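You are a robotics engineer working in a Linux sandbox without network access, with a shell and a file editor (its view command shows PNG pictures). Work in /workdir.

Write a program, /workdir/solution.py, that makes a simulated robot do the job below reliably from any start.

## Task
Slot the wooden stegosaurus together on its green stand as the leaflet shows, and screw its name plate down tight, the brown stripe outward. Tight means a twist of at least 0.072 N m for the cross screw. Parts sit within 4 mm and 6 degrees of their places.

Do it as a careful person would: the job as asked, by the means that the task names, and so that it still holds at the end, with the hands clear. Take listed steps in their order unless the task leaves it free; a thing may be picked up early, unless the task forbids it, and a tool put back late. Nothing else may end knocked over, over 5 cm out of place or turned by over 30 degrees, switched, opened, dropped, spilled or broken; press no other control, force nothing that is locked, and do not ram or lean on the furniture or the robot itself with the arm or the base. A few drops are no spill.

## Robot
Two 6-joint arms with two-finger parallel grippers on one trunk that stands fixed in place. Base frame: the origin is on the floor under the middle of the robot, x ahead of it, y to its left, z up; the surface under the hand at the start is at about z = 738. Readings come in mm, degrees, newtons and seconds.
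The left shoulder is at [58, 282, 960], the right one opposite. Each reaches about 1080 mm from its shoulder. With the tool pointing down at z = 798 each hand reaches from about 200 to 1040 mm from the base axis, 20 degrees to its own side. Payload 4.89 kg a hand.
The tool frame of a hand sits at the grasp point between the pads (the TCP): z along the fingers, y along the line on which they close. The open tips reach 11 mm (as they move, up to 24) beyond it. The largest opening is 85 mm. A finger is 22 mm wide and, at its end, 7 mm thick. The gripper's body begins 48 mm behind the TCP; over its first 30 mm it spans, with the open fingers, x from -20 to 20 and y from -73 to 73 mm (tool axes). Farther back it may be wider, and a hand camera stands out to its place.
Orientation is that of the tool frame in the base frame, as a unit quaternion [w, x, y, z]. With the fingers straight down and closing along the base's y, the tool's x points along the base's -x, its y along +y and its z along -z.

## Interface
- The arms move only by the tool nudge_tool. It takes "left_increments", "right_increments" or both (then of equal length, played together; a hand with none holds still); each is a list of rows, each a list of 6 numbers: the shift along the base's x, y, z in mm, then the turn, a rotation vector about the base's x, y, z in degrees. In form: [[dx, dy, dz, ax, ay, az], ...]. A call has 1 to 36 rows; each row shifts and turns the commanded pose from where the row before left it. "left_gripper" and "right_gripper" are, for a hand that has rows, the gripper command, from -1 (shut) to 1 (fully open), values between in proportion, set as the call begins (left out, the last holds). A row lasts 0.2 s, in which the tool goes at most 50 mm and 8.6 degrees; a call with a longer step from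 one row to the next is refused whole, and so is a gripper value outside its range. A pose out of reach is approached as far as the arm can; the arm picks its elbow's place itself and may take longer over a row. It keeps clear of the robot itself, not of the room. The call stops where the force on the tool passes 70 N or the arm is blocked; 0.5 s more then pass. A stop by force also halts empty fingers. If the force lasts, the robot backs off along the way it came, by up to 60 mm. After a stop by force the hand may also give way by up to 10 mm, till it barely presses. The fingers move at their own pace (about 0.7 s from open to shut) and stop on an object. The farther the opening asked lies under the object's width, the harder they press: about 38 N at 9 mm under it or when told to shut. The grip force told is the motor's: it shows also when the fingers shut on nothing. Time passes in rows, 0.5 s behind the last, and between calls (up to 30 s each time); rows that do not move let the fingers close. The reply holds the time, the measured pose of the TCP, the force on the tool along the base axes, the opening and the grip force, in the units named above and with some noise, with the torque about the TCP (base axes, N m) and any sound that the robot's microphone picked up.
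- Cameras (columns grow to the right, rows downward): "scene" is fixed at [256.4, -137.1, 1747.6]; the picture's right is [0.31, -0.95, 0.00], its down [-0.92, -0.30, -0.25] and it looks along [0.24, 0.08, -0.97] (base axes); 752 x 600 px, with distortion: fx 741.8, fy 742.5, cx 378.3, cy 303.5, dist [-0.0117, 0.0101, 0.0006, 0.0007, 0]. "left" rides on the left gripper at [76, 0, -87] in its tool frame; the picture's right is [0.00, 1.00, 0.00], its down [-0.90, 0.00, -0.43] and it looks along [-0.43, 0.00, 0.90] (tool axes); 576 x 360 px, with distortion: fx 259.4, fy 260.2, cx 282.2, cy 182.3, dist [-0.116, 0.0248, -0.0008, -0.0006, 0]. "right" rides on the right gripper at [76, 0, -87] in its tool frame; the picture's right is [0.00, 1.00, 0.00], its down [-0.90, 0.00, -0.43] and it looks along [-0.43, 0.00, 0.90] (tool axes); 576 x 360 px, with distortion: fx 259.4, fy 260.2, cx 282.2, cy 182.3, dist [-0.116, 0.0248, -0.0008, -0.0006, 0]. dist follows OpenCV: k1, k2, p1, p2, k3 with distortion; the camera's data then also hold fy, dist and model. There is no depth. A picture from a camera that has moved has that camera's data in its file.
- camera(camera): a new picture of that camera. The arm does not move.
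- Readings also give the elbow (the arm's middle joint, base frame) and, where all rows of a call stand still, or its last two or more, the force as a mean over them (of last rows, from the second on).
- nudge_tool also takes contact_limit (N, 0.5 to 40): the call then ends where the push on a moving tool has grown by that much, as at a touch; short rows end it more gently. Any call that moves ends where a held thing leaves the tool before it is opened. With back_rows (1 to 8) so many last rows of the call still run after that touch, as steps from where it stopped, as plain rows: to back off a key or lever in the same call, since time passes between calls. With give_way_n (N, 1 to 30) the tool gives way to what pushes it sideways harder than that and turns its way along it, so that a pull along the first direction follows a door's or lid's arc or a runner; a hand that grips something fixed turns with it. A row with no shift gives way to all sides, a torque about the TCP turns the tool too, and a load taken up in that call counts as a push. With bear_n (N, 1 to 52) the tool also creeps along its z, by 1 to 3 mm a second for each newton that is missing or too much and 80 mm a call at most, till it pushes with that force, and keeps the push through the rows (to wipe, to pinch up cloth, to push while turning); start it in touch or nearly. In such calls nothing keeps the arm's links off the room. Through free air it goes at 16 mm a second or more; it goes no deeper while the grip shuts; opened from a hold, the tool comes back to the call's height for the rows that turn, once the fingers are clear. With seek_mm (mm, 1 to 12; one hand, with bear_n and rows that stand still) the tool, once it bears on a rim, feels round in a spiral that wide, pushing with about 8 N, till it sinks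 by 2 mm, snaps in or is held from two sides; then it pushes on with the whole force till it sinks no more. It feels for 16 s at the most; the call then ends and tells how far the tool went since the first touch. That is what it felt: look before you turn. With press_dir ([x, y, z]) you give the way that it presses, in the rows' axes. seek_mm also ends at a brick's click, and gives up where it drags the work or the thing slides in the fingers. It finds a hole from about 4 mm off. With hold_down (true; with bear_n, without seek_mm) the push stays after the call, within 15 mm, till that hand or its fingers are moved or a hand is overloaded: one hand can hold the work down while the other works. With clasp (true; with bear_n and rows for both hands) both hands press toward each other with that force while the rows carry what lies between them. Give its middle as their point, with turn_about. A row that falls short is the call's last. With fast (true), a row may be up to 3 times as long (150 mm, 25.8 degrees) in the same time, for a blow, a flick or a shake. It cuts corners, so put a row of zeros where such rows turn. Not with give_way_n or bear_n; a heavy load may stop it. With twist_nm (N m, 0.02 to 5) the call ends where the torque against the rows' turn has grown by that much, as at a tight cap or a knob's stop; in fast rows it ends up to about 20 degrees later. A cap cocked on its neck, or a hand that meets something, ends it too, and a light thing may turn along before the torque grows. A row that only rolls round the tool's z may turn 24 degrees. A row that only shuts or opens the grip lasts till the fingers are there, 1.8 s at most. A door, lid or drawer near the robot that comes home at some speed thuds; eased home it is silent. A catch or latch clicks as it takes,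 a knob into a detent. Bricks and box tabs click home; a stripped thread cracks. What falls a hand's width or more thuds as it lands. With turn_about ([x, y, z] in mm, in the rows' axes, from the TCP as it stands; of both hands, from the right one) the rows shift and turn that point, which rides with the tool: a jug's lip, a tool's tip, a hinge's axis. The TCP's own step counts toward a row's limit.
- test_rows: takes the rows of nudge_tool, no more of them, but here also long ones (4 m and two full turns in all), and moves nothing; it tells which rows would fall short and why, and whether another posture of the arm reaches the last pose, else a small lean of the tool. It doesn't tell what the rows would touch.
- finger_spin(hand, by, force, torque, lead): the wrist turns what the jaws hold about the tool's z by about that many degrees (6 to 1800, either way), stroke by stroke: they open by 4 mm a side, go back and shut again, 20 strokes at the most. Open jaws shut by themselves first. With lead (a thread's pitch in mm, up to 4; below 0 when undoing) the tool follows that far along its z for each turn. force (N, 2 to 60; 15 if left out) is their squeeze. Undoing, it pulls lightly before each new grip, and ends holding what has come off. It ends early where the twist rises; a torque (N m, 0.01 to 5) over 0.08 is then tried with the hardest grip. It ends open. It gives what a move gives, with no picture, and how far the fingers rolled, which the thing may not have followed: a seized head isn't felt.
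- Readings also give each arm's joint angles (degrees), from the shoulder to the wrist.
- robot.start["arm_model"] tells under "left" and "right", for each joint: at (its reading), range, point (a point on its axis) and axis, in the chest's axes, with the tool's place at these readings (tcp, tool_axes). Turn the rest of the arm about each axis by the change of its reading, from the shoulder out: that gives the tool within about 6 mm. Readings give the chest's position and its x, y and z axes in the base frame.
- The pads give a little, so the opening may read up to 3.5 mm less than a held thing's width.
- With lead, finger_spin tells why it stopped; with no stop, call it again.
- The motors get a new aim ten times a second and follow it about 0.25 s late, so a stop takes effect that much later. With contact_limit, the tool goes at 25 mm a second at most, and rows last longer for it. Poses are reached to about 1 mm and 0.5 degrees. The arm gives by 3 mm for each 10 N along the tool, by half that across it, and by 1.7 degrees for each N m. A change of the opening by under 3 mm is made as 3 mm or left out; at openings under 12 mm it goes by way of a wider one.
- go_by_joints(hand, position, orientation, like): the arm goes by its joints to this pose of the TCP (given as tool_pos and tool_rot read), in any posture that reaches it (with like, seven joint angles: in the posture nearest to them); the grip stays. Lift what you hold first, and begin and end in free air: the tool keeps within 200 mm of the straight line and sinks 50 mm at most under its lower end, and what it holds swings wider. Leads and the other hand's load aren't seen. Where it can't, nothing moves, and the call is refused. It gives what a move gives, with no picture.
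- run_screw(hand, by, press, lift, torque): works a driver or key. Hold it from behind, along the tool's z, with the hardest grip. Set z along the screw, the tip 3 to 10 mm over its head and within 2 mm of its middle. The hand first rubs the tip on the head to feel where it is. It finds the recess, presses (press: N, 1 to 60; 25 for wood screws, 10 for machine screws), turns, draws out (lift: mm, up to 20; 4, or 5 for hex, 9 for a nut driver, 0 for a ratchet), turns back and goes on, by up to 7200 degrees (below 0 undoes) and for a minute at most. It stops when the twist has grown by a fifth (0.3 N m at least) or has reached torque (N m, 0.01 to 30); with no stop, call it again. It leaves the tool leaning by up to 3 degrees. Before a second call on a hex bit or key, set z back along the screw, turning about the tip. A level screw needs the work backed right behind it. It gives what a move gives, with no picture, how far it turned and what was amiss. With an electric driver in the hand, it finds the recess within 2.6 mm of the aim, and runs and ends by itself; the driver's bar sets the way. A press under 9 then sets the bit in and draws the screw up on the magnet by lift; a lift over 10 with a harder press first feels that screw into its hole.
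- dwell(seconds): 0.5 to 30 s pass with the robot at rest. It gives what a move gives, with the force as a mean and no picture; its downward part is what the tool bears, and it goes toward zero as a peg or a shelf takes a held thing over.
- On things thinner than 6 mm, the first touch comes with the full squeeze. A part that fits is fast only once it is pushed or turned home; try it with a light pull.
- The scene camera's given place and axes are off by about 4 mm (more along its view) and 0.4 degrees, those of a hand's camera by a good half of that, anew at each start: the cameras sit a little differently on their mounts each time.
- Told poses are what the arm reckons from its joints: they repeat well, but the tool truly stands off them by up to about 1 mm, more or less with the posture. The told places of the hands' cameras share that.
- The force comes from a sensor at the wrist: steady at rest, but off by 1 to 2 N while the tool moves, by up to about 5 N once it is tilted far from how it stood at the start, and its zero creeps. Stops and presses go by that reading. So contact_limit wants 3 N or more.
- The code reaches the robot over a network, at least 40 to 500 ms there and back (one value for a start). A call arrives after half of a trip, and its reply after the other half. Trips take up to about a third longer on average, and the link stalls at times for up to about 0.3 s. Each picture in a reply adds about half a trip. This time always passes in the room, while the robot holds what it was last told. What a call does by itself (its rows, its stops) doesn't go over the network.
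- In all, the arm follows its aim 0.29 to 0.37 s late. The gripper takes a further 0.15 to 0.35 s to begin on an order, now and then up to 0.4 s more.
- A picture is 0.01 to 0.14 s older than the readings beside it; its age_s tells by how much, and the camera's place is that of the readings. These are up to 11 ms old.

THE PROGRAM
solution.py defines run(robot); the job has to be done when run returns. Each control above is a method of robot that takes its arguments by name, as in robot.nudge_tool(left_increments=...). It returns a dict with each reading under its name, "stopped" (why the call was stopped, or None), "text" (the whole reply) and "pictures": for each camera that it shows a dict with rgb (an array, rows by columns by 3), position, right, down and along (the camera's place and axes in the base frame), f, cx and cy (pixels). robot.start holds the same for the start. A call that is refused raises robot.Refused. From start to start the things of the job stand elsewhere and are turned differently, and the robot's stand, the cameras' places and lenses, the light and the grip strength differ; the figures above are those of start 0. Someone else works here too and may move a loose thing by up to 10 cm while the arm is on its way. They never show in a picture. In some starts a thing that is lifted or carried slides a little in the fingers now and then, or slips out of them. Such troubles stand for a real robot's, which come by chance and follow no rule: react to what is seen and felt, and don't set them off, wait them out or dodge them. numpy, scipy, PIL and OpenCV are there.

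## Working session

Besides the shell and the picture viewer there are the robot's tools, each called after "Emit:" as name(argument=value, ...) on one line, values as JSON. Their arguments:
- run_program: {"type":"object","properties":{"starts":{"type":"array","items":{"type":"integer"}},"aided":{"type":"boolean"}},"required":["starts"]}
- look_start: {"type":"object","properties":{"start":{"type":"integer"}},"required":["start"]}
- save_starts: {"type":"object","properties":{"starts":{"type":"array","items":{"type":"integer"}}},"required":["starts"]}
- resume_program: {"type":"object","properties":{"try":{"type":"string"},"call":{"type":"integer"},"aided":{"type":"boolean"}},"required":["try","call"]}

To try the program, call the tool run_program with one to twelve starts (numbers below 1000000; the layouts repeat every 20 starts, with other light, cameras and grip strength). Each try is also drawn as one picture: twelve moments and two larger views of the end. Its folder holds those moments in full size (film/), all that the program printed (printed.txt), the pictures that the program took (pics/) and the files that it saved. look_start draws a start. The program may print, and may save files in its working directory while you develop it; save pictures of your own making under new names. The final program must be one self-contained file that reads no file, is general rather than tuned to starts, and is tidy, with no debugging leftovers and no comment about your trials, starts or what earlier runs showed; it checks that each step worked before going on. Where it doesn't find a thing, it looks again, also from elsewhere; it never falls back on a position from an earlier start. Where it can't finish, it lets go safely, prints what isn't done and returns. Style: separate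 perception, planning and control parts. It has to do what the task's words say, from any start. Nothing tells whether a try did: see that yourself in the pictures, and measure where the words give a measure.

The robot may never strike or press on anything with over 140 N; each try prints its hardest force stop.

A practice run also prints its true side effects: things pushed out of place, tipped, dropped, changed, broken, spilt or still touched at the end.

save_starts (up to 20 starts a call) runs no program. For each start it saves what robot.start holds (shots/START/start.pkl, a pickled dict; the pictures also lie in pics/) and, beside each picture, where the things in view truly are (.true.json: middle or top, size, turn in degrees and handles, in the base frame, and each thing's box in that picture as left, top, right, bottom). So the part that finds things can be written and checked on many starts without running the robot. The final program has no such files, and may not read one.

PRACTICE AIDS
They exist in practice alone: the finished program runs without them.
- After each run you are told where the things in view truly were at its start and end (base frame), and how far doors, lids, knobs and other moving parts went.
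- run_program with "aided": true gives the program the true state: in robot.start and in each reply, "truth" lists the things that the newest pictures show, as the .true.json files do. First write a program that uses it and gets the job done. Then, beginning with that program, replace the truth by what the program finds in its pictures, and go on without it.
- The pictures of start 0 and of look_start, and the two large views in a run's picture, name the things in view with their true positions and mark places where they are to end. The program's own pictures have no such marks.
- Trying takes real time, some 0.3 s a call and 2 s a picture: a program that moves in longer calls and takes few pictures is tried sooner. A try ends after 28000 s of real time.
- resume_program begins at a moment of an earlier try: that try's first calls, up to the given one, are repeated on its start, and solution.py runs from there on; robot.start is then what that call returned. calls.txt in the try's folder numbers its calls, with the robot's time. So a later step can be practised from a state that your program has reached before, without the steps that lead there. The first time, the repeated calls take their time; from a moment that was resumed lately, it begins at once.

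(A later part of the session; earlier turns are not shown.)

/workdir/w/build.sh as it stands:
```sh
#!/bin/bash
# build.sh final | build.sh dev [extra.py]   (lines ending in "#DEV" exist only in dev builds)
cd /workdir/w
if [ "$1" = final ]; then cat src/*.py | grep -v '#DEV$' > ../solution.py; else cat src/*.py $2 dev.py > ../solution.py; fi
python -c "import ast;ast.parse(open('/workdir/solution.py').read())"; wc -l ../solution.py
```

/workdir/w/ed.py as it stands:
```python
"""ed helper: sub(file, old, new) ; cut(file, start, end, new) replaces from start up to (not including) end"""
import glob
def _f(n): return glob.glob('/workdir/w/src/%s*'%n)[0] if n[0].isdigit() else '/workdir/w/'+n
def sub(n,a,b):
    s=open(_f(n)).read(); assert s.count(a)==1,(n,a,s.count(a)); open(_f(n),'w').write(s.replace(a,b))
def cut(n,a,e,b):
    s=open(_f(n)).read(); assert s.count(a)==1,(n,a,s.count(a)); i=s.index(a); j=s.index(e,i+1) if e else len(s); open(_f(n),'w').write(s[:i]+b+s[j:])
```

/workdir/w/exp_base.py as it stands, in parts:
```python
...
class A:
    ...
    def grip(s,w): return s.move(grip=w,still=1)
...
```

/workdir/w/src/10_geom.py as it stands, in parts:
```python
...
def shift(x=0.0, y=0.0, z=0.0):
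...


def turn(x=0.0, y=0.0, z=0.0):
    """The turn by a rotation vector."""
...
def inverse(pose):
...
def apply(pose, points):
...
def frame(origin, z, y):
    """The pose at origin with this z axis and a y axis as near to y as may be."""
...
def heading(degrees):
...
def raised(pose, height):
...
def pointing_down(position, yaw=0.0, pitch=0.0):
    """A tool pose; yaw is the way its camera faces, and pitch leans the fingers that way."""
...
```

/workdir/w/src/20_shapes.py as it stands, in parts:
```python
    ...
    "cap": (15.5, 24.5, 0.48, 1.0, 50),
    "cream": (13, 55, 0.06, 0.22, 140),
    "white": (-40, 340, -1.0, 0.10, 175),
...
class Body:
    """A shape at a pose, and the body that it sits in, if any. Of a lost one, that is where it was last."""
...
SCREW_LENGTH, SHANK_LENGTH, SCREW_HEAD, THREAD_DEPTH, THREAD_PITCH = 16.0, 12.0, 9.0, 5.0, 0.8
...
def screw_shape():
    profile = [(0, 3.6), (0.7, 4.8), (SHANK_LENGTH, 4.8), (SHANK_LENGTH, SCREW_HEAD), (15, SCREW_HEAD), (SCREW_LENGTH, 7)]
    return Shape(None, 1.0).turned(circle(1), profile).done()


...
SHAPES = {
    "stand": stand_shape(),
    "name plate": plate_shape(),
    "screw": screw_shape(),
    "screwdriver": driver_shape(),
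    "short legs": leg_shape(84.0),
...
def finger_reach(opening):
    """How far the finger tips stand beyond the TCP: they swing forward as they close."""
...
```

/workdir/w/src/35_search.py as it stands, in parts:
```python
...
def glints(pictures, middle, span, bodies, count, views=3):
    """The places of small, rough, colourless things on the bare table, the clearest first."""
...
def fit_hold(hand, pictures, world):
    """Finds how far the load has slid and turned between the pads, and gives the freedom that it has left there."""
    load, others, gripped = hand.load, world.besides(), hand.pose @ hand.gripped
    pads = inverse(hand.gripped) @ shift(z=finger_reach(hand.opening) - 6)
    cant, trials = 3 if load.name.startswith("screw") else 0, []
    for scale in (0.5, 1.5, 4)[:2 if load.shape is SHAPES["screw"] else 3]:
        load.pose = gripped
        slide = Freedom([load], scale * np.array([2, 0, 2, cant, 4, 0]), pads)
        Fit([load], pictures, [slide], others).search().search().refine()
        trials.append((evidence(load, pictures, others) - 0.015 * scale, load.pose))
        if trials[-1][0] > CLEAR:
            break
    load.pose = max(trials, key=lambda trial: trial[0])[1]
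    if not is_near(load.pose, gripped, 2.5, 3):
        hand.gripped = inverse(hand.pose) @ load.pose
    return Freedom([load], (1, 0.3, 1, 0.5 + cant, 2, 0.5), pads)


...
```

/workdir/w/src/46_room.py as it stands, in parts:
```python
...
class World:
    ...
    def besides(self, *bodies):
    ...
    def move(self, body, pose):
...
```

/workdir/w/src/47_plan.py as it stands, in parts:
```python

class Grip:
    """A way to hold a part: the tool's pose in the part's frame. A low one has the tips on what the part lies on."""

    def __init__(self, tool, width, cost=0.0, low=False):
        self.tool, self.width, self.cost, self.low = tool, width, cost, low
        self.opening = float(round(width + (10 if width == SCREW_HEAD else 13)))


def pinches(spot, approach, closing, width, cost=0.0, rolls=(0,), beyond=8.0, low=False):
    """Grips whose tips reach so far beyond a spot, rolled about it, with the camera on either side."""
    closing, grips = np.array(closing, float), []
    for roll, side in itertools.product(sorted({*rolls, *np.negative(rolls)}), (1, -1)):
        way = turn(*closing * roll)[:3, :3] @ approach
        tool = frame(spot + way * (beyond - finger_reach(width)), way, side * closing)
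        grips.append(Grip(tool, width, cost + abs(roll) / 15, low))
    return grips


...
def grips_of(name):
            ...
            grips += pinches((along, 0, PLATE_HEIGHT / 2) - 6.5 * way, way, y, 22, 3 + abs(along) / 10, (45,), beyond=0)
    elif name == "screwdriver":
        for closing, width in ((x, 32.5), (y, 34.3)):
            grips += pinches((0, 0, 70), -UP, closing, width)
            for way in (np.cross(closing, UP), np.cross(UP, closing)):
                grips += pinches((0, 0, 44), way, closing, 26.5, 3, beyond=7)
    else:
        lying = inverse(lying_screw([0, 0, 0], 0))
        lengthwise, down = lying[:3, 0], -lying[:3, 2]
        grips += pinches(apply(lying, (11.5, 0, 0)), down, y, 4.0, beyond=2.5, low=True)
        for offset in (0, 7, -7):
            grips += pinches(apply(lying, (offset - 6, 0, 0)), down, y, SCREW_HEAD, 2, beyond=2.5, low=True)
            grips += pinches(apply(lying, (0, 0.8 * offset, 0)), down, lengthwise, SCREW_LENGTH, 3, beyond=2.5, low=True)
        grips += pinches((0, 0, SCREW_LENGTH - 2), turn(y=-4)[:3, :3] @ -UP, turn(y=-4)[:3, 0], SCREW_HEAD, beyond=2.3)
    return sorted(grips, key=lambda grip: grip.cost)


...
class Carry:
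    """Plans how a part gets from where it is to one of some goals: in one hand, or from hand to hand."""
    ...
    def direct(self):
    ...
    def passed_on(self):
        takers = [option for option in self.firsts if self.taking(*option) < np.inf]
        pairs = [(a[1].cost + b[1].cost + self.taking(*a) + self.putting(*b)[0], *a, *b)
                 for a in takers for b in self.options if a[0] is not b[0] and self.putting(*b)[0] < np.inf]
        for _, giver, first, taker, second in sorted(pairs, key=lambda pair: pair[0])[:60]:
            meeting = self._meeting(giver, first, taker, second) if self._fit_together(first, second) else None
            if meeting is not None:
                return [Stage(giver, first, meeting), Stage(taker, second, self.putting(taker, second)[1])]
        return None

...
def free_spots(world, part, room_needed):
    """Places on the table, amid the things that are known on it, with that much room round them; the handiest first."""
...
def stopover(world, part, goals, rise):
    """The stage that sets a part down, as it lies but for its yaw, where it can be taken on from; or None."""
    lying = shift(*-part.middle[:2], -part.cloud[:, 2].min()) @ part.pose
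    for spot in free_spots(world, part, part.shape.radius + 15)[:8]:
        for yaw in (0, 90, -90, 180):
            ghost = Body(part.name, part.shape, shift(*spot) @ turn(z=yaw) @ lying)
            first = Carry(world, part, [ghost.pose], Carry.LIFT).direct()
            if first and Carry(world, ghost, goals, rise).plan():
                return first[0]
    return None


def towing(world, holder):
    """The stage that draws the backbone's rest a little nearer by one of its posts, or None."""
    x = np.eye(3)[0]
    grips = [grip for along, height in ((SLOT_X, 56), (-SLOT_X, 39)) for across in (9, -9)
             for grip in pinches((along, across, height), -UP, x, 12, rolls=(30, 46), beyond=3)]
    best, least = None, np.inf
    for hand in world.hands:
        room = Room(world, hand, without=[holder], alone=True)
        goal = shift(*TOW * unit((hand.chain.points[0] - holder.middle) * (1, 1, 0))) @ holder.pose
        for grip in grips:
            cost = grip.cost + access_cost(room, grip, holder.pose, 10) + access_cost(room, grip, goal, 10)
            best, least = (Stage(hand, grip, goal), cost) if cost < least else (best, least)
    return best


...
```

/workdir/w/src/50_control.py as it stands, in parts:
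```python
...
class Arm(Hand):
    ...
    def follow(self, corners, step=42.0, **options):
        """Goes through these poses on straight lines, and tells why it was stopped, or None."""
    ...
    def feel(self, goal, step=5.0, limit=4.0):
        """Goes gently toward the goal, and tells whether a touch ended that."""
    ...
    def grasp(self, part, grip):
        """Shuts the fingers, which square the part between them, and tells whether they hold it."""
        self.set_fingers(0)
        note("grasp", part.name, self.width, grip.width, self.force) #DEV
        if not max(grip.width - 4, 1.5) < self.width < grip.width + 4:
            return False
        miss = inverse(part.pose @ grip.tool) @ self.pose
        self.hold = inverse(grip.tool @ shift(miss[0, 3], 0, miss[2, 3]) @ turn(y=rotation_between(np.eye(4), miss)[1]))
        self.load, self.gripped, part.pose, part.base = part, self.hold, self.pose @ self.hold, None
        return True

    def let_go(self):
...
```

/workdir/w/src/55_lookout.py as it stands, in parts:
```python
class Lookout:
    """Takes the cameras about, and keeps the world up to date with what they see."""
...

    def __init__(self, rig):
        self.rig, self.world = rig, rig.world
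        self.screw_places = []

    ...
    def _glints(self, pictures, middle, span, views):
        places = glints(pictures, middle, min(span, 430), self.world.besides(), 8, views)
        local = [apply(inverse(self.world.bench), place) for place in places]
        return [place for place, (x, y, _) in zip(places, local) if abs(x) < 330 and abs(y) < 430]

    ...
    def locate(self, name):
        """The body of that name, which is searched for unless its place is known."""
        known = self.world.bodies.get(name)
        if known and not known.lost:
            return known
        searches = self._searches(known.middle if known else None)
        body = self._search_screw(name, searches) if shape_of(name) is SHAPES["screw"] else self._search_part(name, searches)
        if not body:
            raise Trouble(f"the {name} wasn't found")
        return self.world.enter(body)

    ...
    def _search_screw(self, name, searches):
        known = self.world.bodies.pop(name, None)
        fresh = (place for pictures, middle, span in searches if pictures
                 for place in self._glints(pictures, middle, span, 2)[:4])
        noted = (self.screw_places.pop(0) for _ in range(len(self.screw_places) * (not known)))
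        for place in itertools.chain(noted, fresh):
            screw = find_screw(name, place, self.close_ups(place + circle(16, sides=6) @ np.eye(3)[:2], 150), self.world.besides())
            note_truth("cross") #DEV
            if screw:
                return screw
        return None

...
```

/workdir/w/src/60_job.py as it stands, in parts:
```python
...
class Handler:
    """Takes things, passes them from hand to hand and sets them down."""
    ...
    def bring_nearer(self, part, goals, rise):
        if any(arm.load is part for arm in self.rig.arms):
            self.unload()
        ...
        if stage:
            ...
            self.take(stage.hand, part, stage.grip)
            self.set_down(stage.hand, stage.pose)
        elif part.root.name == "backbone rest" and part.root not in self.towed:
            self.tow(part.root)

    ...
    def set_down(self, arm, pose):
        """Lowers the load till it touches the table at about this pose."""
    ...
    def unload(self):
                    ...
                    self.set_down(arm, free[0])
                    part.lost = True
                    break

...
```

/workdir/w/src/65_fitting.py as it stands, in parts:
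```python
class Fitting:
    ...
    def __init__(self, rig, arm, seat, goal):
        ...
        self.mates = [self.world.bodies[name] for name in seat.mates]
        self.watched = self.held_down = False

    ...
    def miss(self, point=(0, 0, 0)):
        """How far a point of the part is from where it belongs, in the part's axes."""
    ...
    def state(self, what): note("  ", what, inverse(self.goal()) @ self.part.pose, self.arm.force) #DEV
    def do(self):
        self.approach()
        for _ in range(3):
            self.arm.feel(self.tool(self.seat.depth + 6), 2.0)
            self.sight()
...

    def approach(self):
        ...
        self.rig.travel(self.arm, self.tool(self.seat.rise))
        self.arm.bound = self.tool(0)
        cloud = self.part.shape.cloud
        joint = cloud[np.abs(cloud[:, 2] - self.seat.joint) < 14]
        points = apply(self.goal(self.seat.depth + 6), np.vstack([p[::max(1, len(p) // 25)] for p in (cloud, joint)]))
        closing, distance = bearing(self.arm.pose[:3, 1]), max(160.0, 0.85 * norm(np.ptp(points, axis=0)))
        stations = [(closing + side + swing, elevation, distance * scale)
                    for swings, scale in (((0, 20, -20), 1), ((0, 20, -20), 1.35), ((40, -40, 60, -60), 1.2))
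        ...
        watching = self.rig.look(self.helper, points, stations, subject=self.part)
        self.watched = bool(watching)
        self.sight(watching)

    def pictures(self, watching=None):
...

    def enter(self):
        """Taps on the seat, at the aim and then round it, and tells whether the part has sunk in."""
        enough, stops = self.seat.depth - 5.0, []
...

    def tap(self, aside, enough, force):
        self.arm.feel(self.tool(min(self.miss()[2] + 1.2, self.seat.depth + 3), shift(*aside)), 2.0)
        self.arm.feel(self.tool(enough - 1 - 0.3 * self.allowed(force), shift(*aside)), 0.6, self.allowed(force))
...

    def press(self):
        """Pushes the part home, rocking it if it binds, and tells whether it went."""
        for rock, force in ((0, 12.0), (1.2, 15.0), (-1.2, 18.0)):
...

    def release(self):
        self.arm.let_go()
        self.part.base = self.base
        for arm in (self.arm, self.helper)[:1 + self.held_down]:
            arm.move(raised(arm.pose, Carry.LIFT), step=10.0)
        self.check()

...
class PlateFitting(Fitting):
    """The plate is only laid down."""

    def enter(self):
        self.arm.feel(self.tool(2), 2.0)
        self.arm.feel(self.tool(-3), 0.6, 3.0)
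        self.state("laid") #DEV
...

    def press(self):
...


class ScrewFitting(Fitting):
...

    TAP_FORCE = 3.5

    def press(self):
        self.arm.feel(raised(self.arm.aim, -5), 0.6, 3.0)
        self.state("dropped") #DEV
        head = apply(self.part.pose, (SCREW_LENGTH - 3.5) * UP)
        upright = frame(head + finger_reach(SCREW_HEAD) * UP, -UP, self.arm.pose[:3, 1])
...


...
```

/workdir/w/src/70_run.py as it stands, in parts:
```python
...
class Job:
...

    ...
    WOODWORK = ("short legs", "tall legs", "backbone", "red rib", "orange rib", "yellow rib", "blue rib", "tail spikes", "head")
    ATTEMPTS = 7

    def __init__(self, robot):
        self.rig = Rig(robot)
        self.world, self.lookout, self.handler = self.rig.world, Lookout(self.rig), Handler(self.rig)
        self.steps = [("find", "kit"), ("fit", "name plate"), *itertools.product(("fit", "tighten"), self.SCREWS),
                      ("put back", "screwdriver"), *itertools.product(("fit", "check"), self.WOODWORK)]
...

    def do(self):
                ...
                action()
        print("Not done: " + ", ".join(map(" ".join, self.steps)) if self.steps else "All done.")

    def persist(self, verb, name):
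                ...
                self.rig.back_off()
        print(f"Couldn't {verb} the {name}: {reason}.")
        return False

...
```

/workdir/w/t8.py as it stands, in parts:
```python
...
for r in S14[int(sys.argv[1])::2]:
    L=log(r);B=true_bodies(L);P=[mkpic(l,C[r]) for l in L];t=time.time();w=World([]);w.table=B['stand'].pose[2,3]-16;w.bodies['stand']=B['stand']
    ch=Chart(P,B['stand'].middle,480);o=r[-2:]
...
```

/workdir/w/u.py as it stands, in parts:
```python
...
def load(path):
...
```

View /workdir/w/a.png

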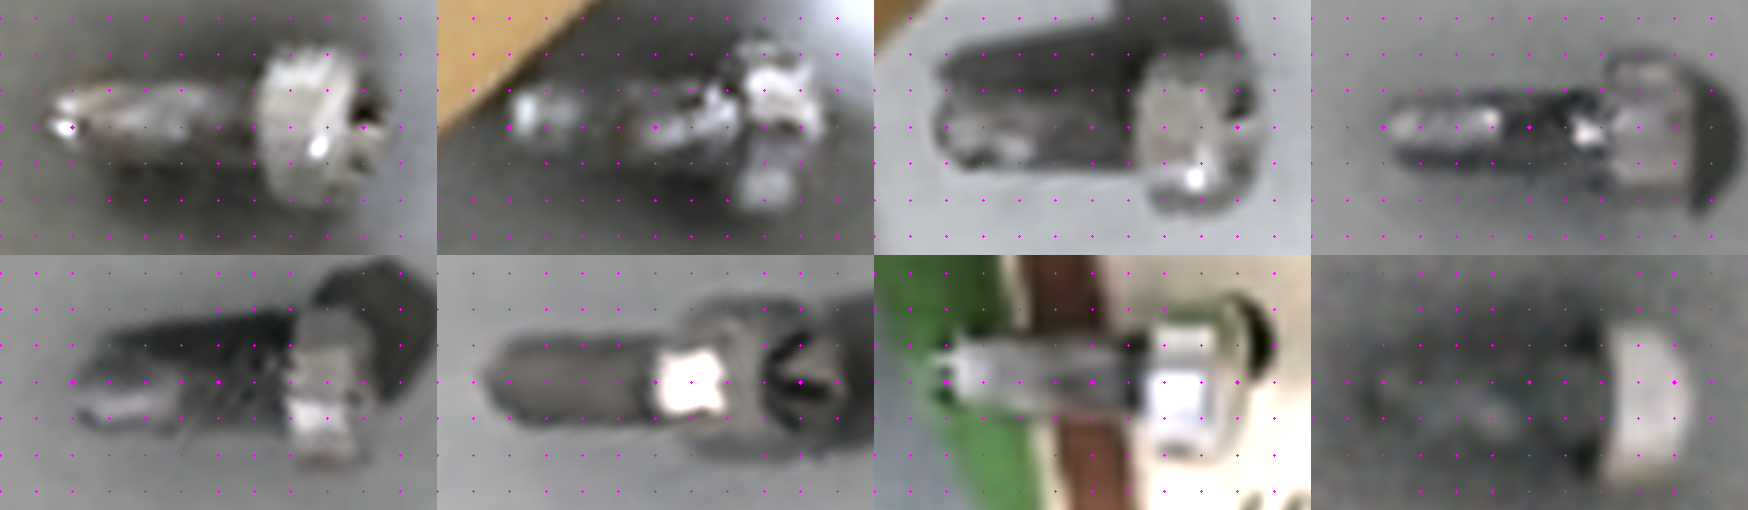

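```bash
cd /workdir/w && python - <<'E'
from ed import *
sub('20','(15, SCREW_HEAD), (SCREW_LENGTH, 7)]','(15.4, SCREW_HEAD), (SCREW_LENGTH, 8)]')
sub('20','"cream": (13, 55, 0.06, 0.22, 140)','"cream": (13, 55, 0.07, 0.24, 85)')
cut('47','class Grip:','def pinches','''class Grip:
    """A way to hold a part: the tool's pose in the part's frame.

    A low one has the tips on what the part lies on; in a rough one the part turns as it likes.
    """

    def __init__(self, tool, width, cost=0.0, low=False, rough=False):
        self.tool, self.width, self.cost, self.low, self.rough = tool, width, cost, low, rough
        self.opening = float(round(width + (10 if width == SCREW_HEAD else 13)))

    def holds_at(self, width):
        return width > 1.5 and abs(width - self.width) < (9 if self.rough else 4)


''')
sub('50','if not max(grip.width - 4, 1.5) < self.width < grip.width + 4:','if not grip.holds_at(self.width):')
cut('47','        lengthwise, down = lying','        grips += pinches((0, 0, SCREW_LENGTH - 2)','''        for yaw in (0, 180):
            grips.append(Grip(lying @ pointing_down([11.5, 0, finger_reach(4) - 2.5], yaw), 4.0, yaw / 120, low=True))
        for yaw, (offset, roll) in itertools.product(range(0, 360, 30), ((0, 0), (6, 0), (-6, 0), (-5, 22), (5, -22))):
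            tool = pointing_down([-3, 0, 0], yaw, roll) @ shift(offset, 0, (0.3 if roll else 2.5) - finger_reach(12))
            grips.append(Grip(lying @ tool, 12.0, 2 + abs(heading(yaw)[1]) + abs(offset) / 6 + abs(roll) / 20, True, True))
''')
sub('47','takers = [option for option in self.firsts if self.taking(*option) < np.inf]','takers = [(hand, grip) for hand, grip in self.firsts if not grip.rough and self.taking(hand, grip) < np.inf]')
cut('47','    for spot in free_spots(world, part, part.shape.radius + 15)[:8]:','def towing','''    goals_between = []
    for spot in free_spots(world, part, part.shape.radius + 15)[:5]:
        poses = [shift(*spot) @ turn(z=yaw) @ lying for yaw in (0, 90, -90, 180)]
        goals_between += [pose for pose in poses if Carry(world, Body(part.name, part.shape, pose), goals, rise).plan()]
        plan = goals_between and Carry(world, part, goals_between, Carry.LIFT).direct()
        if plan:
            return plan[0]
    return None


''')
sub('60','''    def __init__(self, rig):
        self.rig, self.world = rig, rig.world
''','''    def __init__(self, rig, lookout):
        self.rig, self.world, self.lookout = rig, rig.world, lookout
''')
sub('60','''            self.set_down(stage.hand, stage.pose)
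''','''            self.set_down(stage.hand, stage.pose)
            self.lookout.locate(part.name)
''')
sub('60','''        arm.let_go()
        arm.move(raised(arm.pose, Carry.LIFT), step=10.0)

    def unload''','''        arm.load.lost = True
        arm.let_go()
        arm.move(raised(arm.pose, Carry.LIFT), step=10.0)

    def unload''')
sub('60','''                    part.lost = True
''','')
sub('70','''        self.world, self.lookout, self.handler = self.rig.world, Lookout(self.rig), Handler(self.rig)
''','''        self.world, self.lookout = self.rig.world, Lookout(self.rig)
        self.handler = Handler(self.rig, self.lookout)
''')
sub('55','known = self.world.bodies.pop(name, None)','known = self.world.bodies.get(name)')
sub('55','glints(pictures, middle, min(span, 430), self.world.besides(), 8, views)','glints(pictures, middle, min(span, 430), [body for body in self.world.besides() if not body.lost], 8, views)')
sub('55','150), self.world.besides())','150), self.world.besides(known))')
sub('35','for scale in (0.5, 1.5, 4)[:2 if load.shape is SHAPES["screw"] else 3]:','for scale in (0.5, 1.5, 4) if load.shape.colour else (0.5,):')
sub('65','''        self.arm.bound = self.tool(0)
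        cloud''','''        self.arm.bound = self.tool(0)
        self.sight(self.watch())

    def watch(self):
        """Posts the other hand where it sees the part and its joint; gives its picture, if any, in a list."""
        cloud''')
sub('65','''        self.watched = bool(watching)
        self.sight(watching)
''','''        self.watched = bool(watching)
        return watching
''')
sub('65','''    """The plate is only laid down."""
''','''    """The plate is only laid down."""

    def watch(self):
        return []
''')
cut('65','    TAP_FORCE = 3.5\n','    def press(self):\n        self.arm.feel(raised(self.arm.aim, -5)','''    TAPS = [0.85 * np.sqrt(i) * heading(137.5 * i) for i in range(14)]

    def watch(self):
        return []

    def sight(self, watching=None):
        """The shiny screw shows poorly, so the first taps go by how it was gripped."""
        super().sight()
        if not self.attempt:
            self.arm.hold = self.arm.gripped

    def tap(self, aside, enough, force):
        self.arm.feel(self.tool(self.seat.depth + 2, shift(*aside)), 2.0)
        return super().tap(aside, enough, force)

    def enter(self):
        on_plate = apply(inverse(self.place), self.place[:3, 3] * (0.8, 1, 1))
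        self.arm.feel(self.tool(self.seat.depth + 6, shift(*on_plate)), 2.0)
        self.arm.feel(self.tool(0, shift(*on_plate)), 0.6, 3.0)
        self.state("gauge") #DEV
        self.arm.hold = self.arm.hold @ shift(z=self.seat.depth - self.miss()[2])
        self.arm.gripped = self.arm.hold
        for aside in self.TAPS:
            self.arm.follow([raised(self.arm.aim, 1.5), self.tool(self.seat.depth + 2, shift(*aside))], 3.0)
            self.arm.feel(self.tool(-3, shift(*aside)), 0.6, 3.5)
            self.state("tap") #DEV
            if self.miss()[2] < 1.7:
                return True
        return False

''')
cut('65','    def tap(self, aside, enough, force):\n        self.arm.feel(self.tool(self.seat.depth + 2','    def enter(self):\n        on_plate','')
sub('65','''        self.arm.feel(raised(self.arm.aim, -5), 0.6, 3.0)
        self.state("dropped") #DEV
''','')
sub('65','        for _ in range(3):\n','        for self.attempt in range(3):\n')
sub('65','self.watched = self.held_down = False','self.attempt, self.watched, self.held_down = 0, False, False')
sub('70','''        print("Not done: "''','''        self.steps = self.steps[:1] #DEV
        print("Not done: "''')
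sub('70','''        print(f"Couldn't {verb} the {name}: {reason}.")
''','''        print(f"Couldn't {verb} the {name}: {reason}.")
''')
sub('70','    ATTEMPTS = 7\n','    ATTEMPTS = 7\n    ATTEMPTS = 4 #DEV\n')
E
./build.sh dev; export OMP_NUM_THREADS=1 OPENBLAS_NUM_THREADS=1; sed -i 's/w=World(\[\])/w=World([])/' t8.py; (timeout 500 python t8.py 0 > a.txt 2>&1 &  timeout 500 python t8.py 1 > b.txt 2>&1; wait); cat a.txt b.txt
```

```text
2598 ../solution.py
21 21s
24 blue rib !2,3 22s
29 20s
33 20s
37 21s
23 20s
28 22s
31 21s
35 20s
38 21s
```

Emit:
run_program(starts=[6,44], aided=true)

```text
start 6: the program ran to its end; ended at 489 s after 215 calls; force stops 0; side effects: none; picture: runs/031_start6/film.png
truly, at the start (base frame, mm): dinosaur stand middle [439.0, -73.0, 749.0], turned -86.0 degrees; short leg frame middle [509.0, -323.0, 787.0], turned 6.0 degrees; tall leg frame middle [550.0, 232.0, 795.0], turned 12.0 degrees; red rib middle [460.0, 212.0, 784.0], turned 12.0 degrees; orange rib middle [463.0, -327.0, 794.0], turned 6.0 degrees; yellow rib middle [505.0, 222.0, 789.0], turned 12.0 degrees; blue rib middle [416.0, 202.0, 777.0], turned 12.0 degrees; tail spike piece middle [418.0, -332.0, 769.0], turned 6.0 degrees; dinosaur backbone middle [560.0, -40.0, 793.0], turned -90.0 degrees; dinosaur head middle [408.0, 76.0, 752.0], turned -47.0 degrees; name plate middle [308.0, -10.0, 763.0], turned -92.0 degrees; cross screw middle [467.0, -234.0, 744.0], turned 23.0 degrees; cross screw middle [537.0, -257.0, 744.0], turned 137.0 degrees; backbone rest middle [560.0, -26.0, 771.0], turned -90.0 degrees; slotted stand middle [483.0, 217.0, 748.0], turned -78.0 degrees; stegosaurus leaflet middle [737.0, -47.0, 873.0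], turned -90.0 degrees
truly, at the end (base frame, mm): dinosaur stand middle [439.0, -73.0, 749.0], turned -86.0 degrees; short leg frame middle [509.0, -323.0, 787.0], turned 6.0 degrees; tall leg frame middle [550.0, 232.0, 795.0], turned 12.0 degrees; red rib middle [460.0, 212.0, 784.0], turned 12.0 degrees; orange rib middle [463.0, -327.0, 794.0], turned 6.0 degrees; yellow rib middle [505.0, 222.0, 789.0], turned 12.0 degrees; blue rib middle [416.0, 202.0, 777.0], turned 12.0 degrees; tail spike piece middle [418.0, -332.0, 769.0], turned 6.0 degrees; dinosaur backbone middle [560.0, -40.0, 793.0], turned -90.0 degrees; dinosaur head middle [408.0, 76.0, 752.0], turned -47.0 degrees; name plate middle [397.0, -76.0, 759.0], turned -85.0 degrees; cross screw middle [391.0, -41.0, 764.0], turned 166.0 degrees; cross screw middle [537.0, -257.0, 744.0], turned 137.0 degrees; white two-by-three brick middle [427.0, 438.0, 752.0], turned -90.0 degrees; corrugated card middle [450.0, -539.0, 755.0], turned -88.0 degrees; purple two-by-two brick middle [506.0, 464.0, 752.0], turned -86.0 degrees
Couldn't fit the screw 1: the right arm has no free way.
Not done: fit screw 1

start 44: the program ran to its end; ended at 223 s after 129 calls; force stops 0; side effects: none; picture: runs/031_start44/film.png
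truly, at the start (base frame, mm): dinosaur stand middle [611.0, -16.0, 740.0], turned -103.0 degrees; short leg frame middle [506.0, -257.0, 778.0], turned -13.0 degrees; tall leg frame middle [607.0, 153.0, 786.0], turned -25.0 degrees; red rib middle [523.0, 192.0, 775.0], turned -25.0 degrees; orange rib middle [462.0, -246.0, 785.0], turned -13.0 degrees; yellow rib middle [565.0, 172.0, 780.0], turned -25.0 degrees; blue rib middle [482.0, 211.0, 768.0], turned -25.0 degrees; tail spike piece middle [417.0, -236.0, 760.0], turned -13.0 degrees; dinosaur backbone middle [738.0, -56.0, 784.0], turned -101.0 degrees; dinosaur head middle [570.0, 299.0, 743.0], turned 131.0 degrees; name plate middle [492.0, 60.0, 754.0], turned -109.0 degrees; cross screw middle [617.0, 304.0, 735.0], turned -177.0 degrees; cross screw middle [687.0, -309.0, 735.0], turned 76.0 degrees; stubby screwdriver middle [424.0, -132.0, 784.0], turned 67.0 degrees; backbone rest middle [740.0, -42.0, 762.0], turned -101.0 degrees; slotted stand middle [462.0, -246.0, 739.0], turned -103.0 degrees
truly, at the end (base frame, mm): dinosaur stand middle [611.0, -16.0, 740.0], turned -103.0 degrees; short leg frame middle [506.0, -257.0, 778.0], turned -13.0 degrees; tall leg frame middle [607.0, 153.0, 786.0], turned -25.0 degrees; red rib middle [523.0, 192.0, 775.0], turned -25.0 degrees; orange rib middle [462.0, -246.0, 785.0], turned -13.0 degrees; yellow rib middle [565.0, 172.0, 780.0], turned -25.0 degrees; blue rib middle [482.0, 211.0, 768.0], turned -25.0 degrees; tail spike piece middle [417.0, -236.0, 760.0], turned -13.0 degrees; dinosaur backbone middle [738.0, -56.0, 784.0], turned -101.0 degrees; dinosaur head middle [570.0, 299.0, 743.0], turned 131.0 degrees; name plate middle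 [570.0, -4.0, 750.0], turned -103.0 degrees; cross screw middle [617.0, 304.0, 735.0], turned -177.0 degrees; cross screw middle [687.0, -309.0, 735.0], turned 76.0 degrees; corrugated card middle [501.0, -482.0, 746.0], turned -99.0 degrees; daisy blotter middle [590.0, -497.0, 745.0], turned -99.0 degrees; drying rest middle [590.0, -497.0, 738.0], turned -99.0 degrees
Couldn't fit the name plate: the name plate doesn't sit right.
Not done: fit name plate
```

```bash
cd /workdir/w && wc -l src/*.py && cat o.sh build.sh
```

```text
    15 src/00_head.py
    95 src/10_geom.py
   364 src/20_shapes.py
   274 src/30_vision.py
   389 src/35_search.py
    65 src/45_chain.py
   202 src/46_room.py
   302 src/47_plan.py
   172 src/50_control.py
   176 src/55_lookout.py
   126 src/60_job.py
   269 src/65_fitting.py
    86 src/70_run.py
  2535 total
#!/bin/bash
# o.sh START [pattern]: newest out.txt of that start, without the survey
f=$(ls -d /workdir/runs/*_start$1 | tail -1); echo $f; grep -v -E ' p([0-9]|1[0-9]|20) (find|stand |calib|touch [0-9])' $f/out.txt | grep -E "${2:-.}" | sed 's/  */ /g; s/\[ /[/g' | cut -c1-${3:-200}
#!/bin/bash
# build.sh final | build.sh dev [extra.py]   (lines ending in "#DEV" exist only in dev builds)
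cd /workdir/w
if [ "$1" = final ]; then cat src/*.py | grep -v '#DEV$' > ../solution.py; else cat src/*.py $2 dev.py > ../solution.py; fi
python -c "import ast;ast.parse(open('/workdir/solution.py').read())"; wc -l ../solution.py
```

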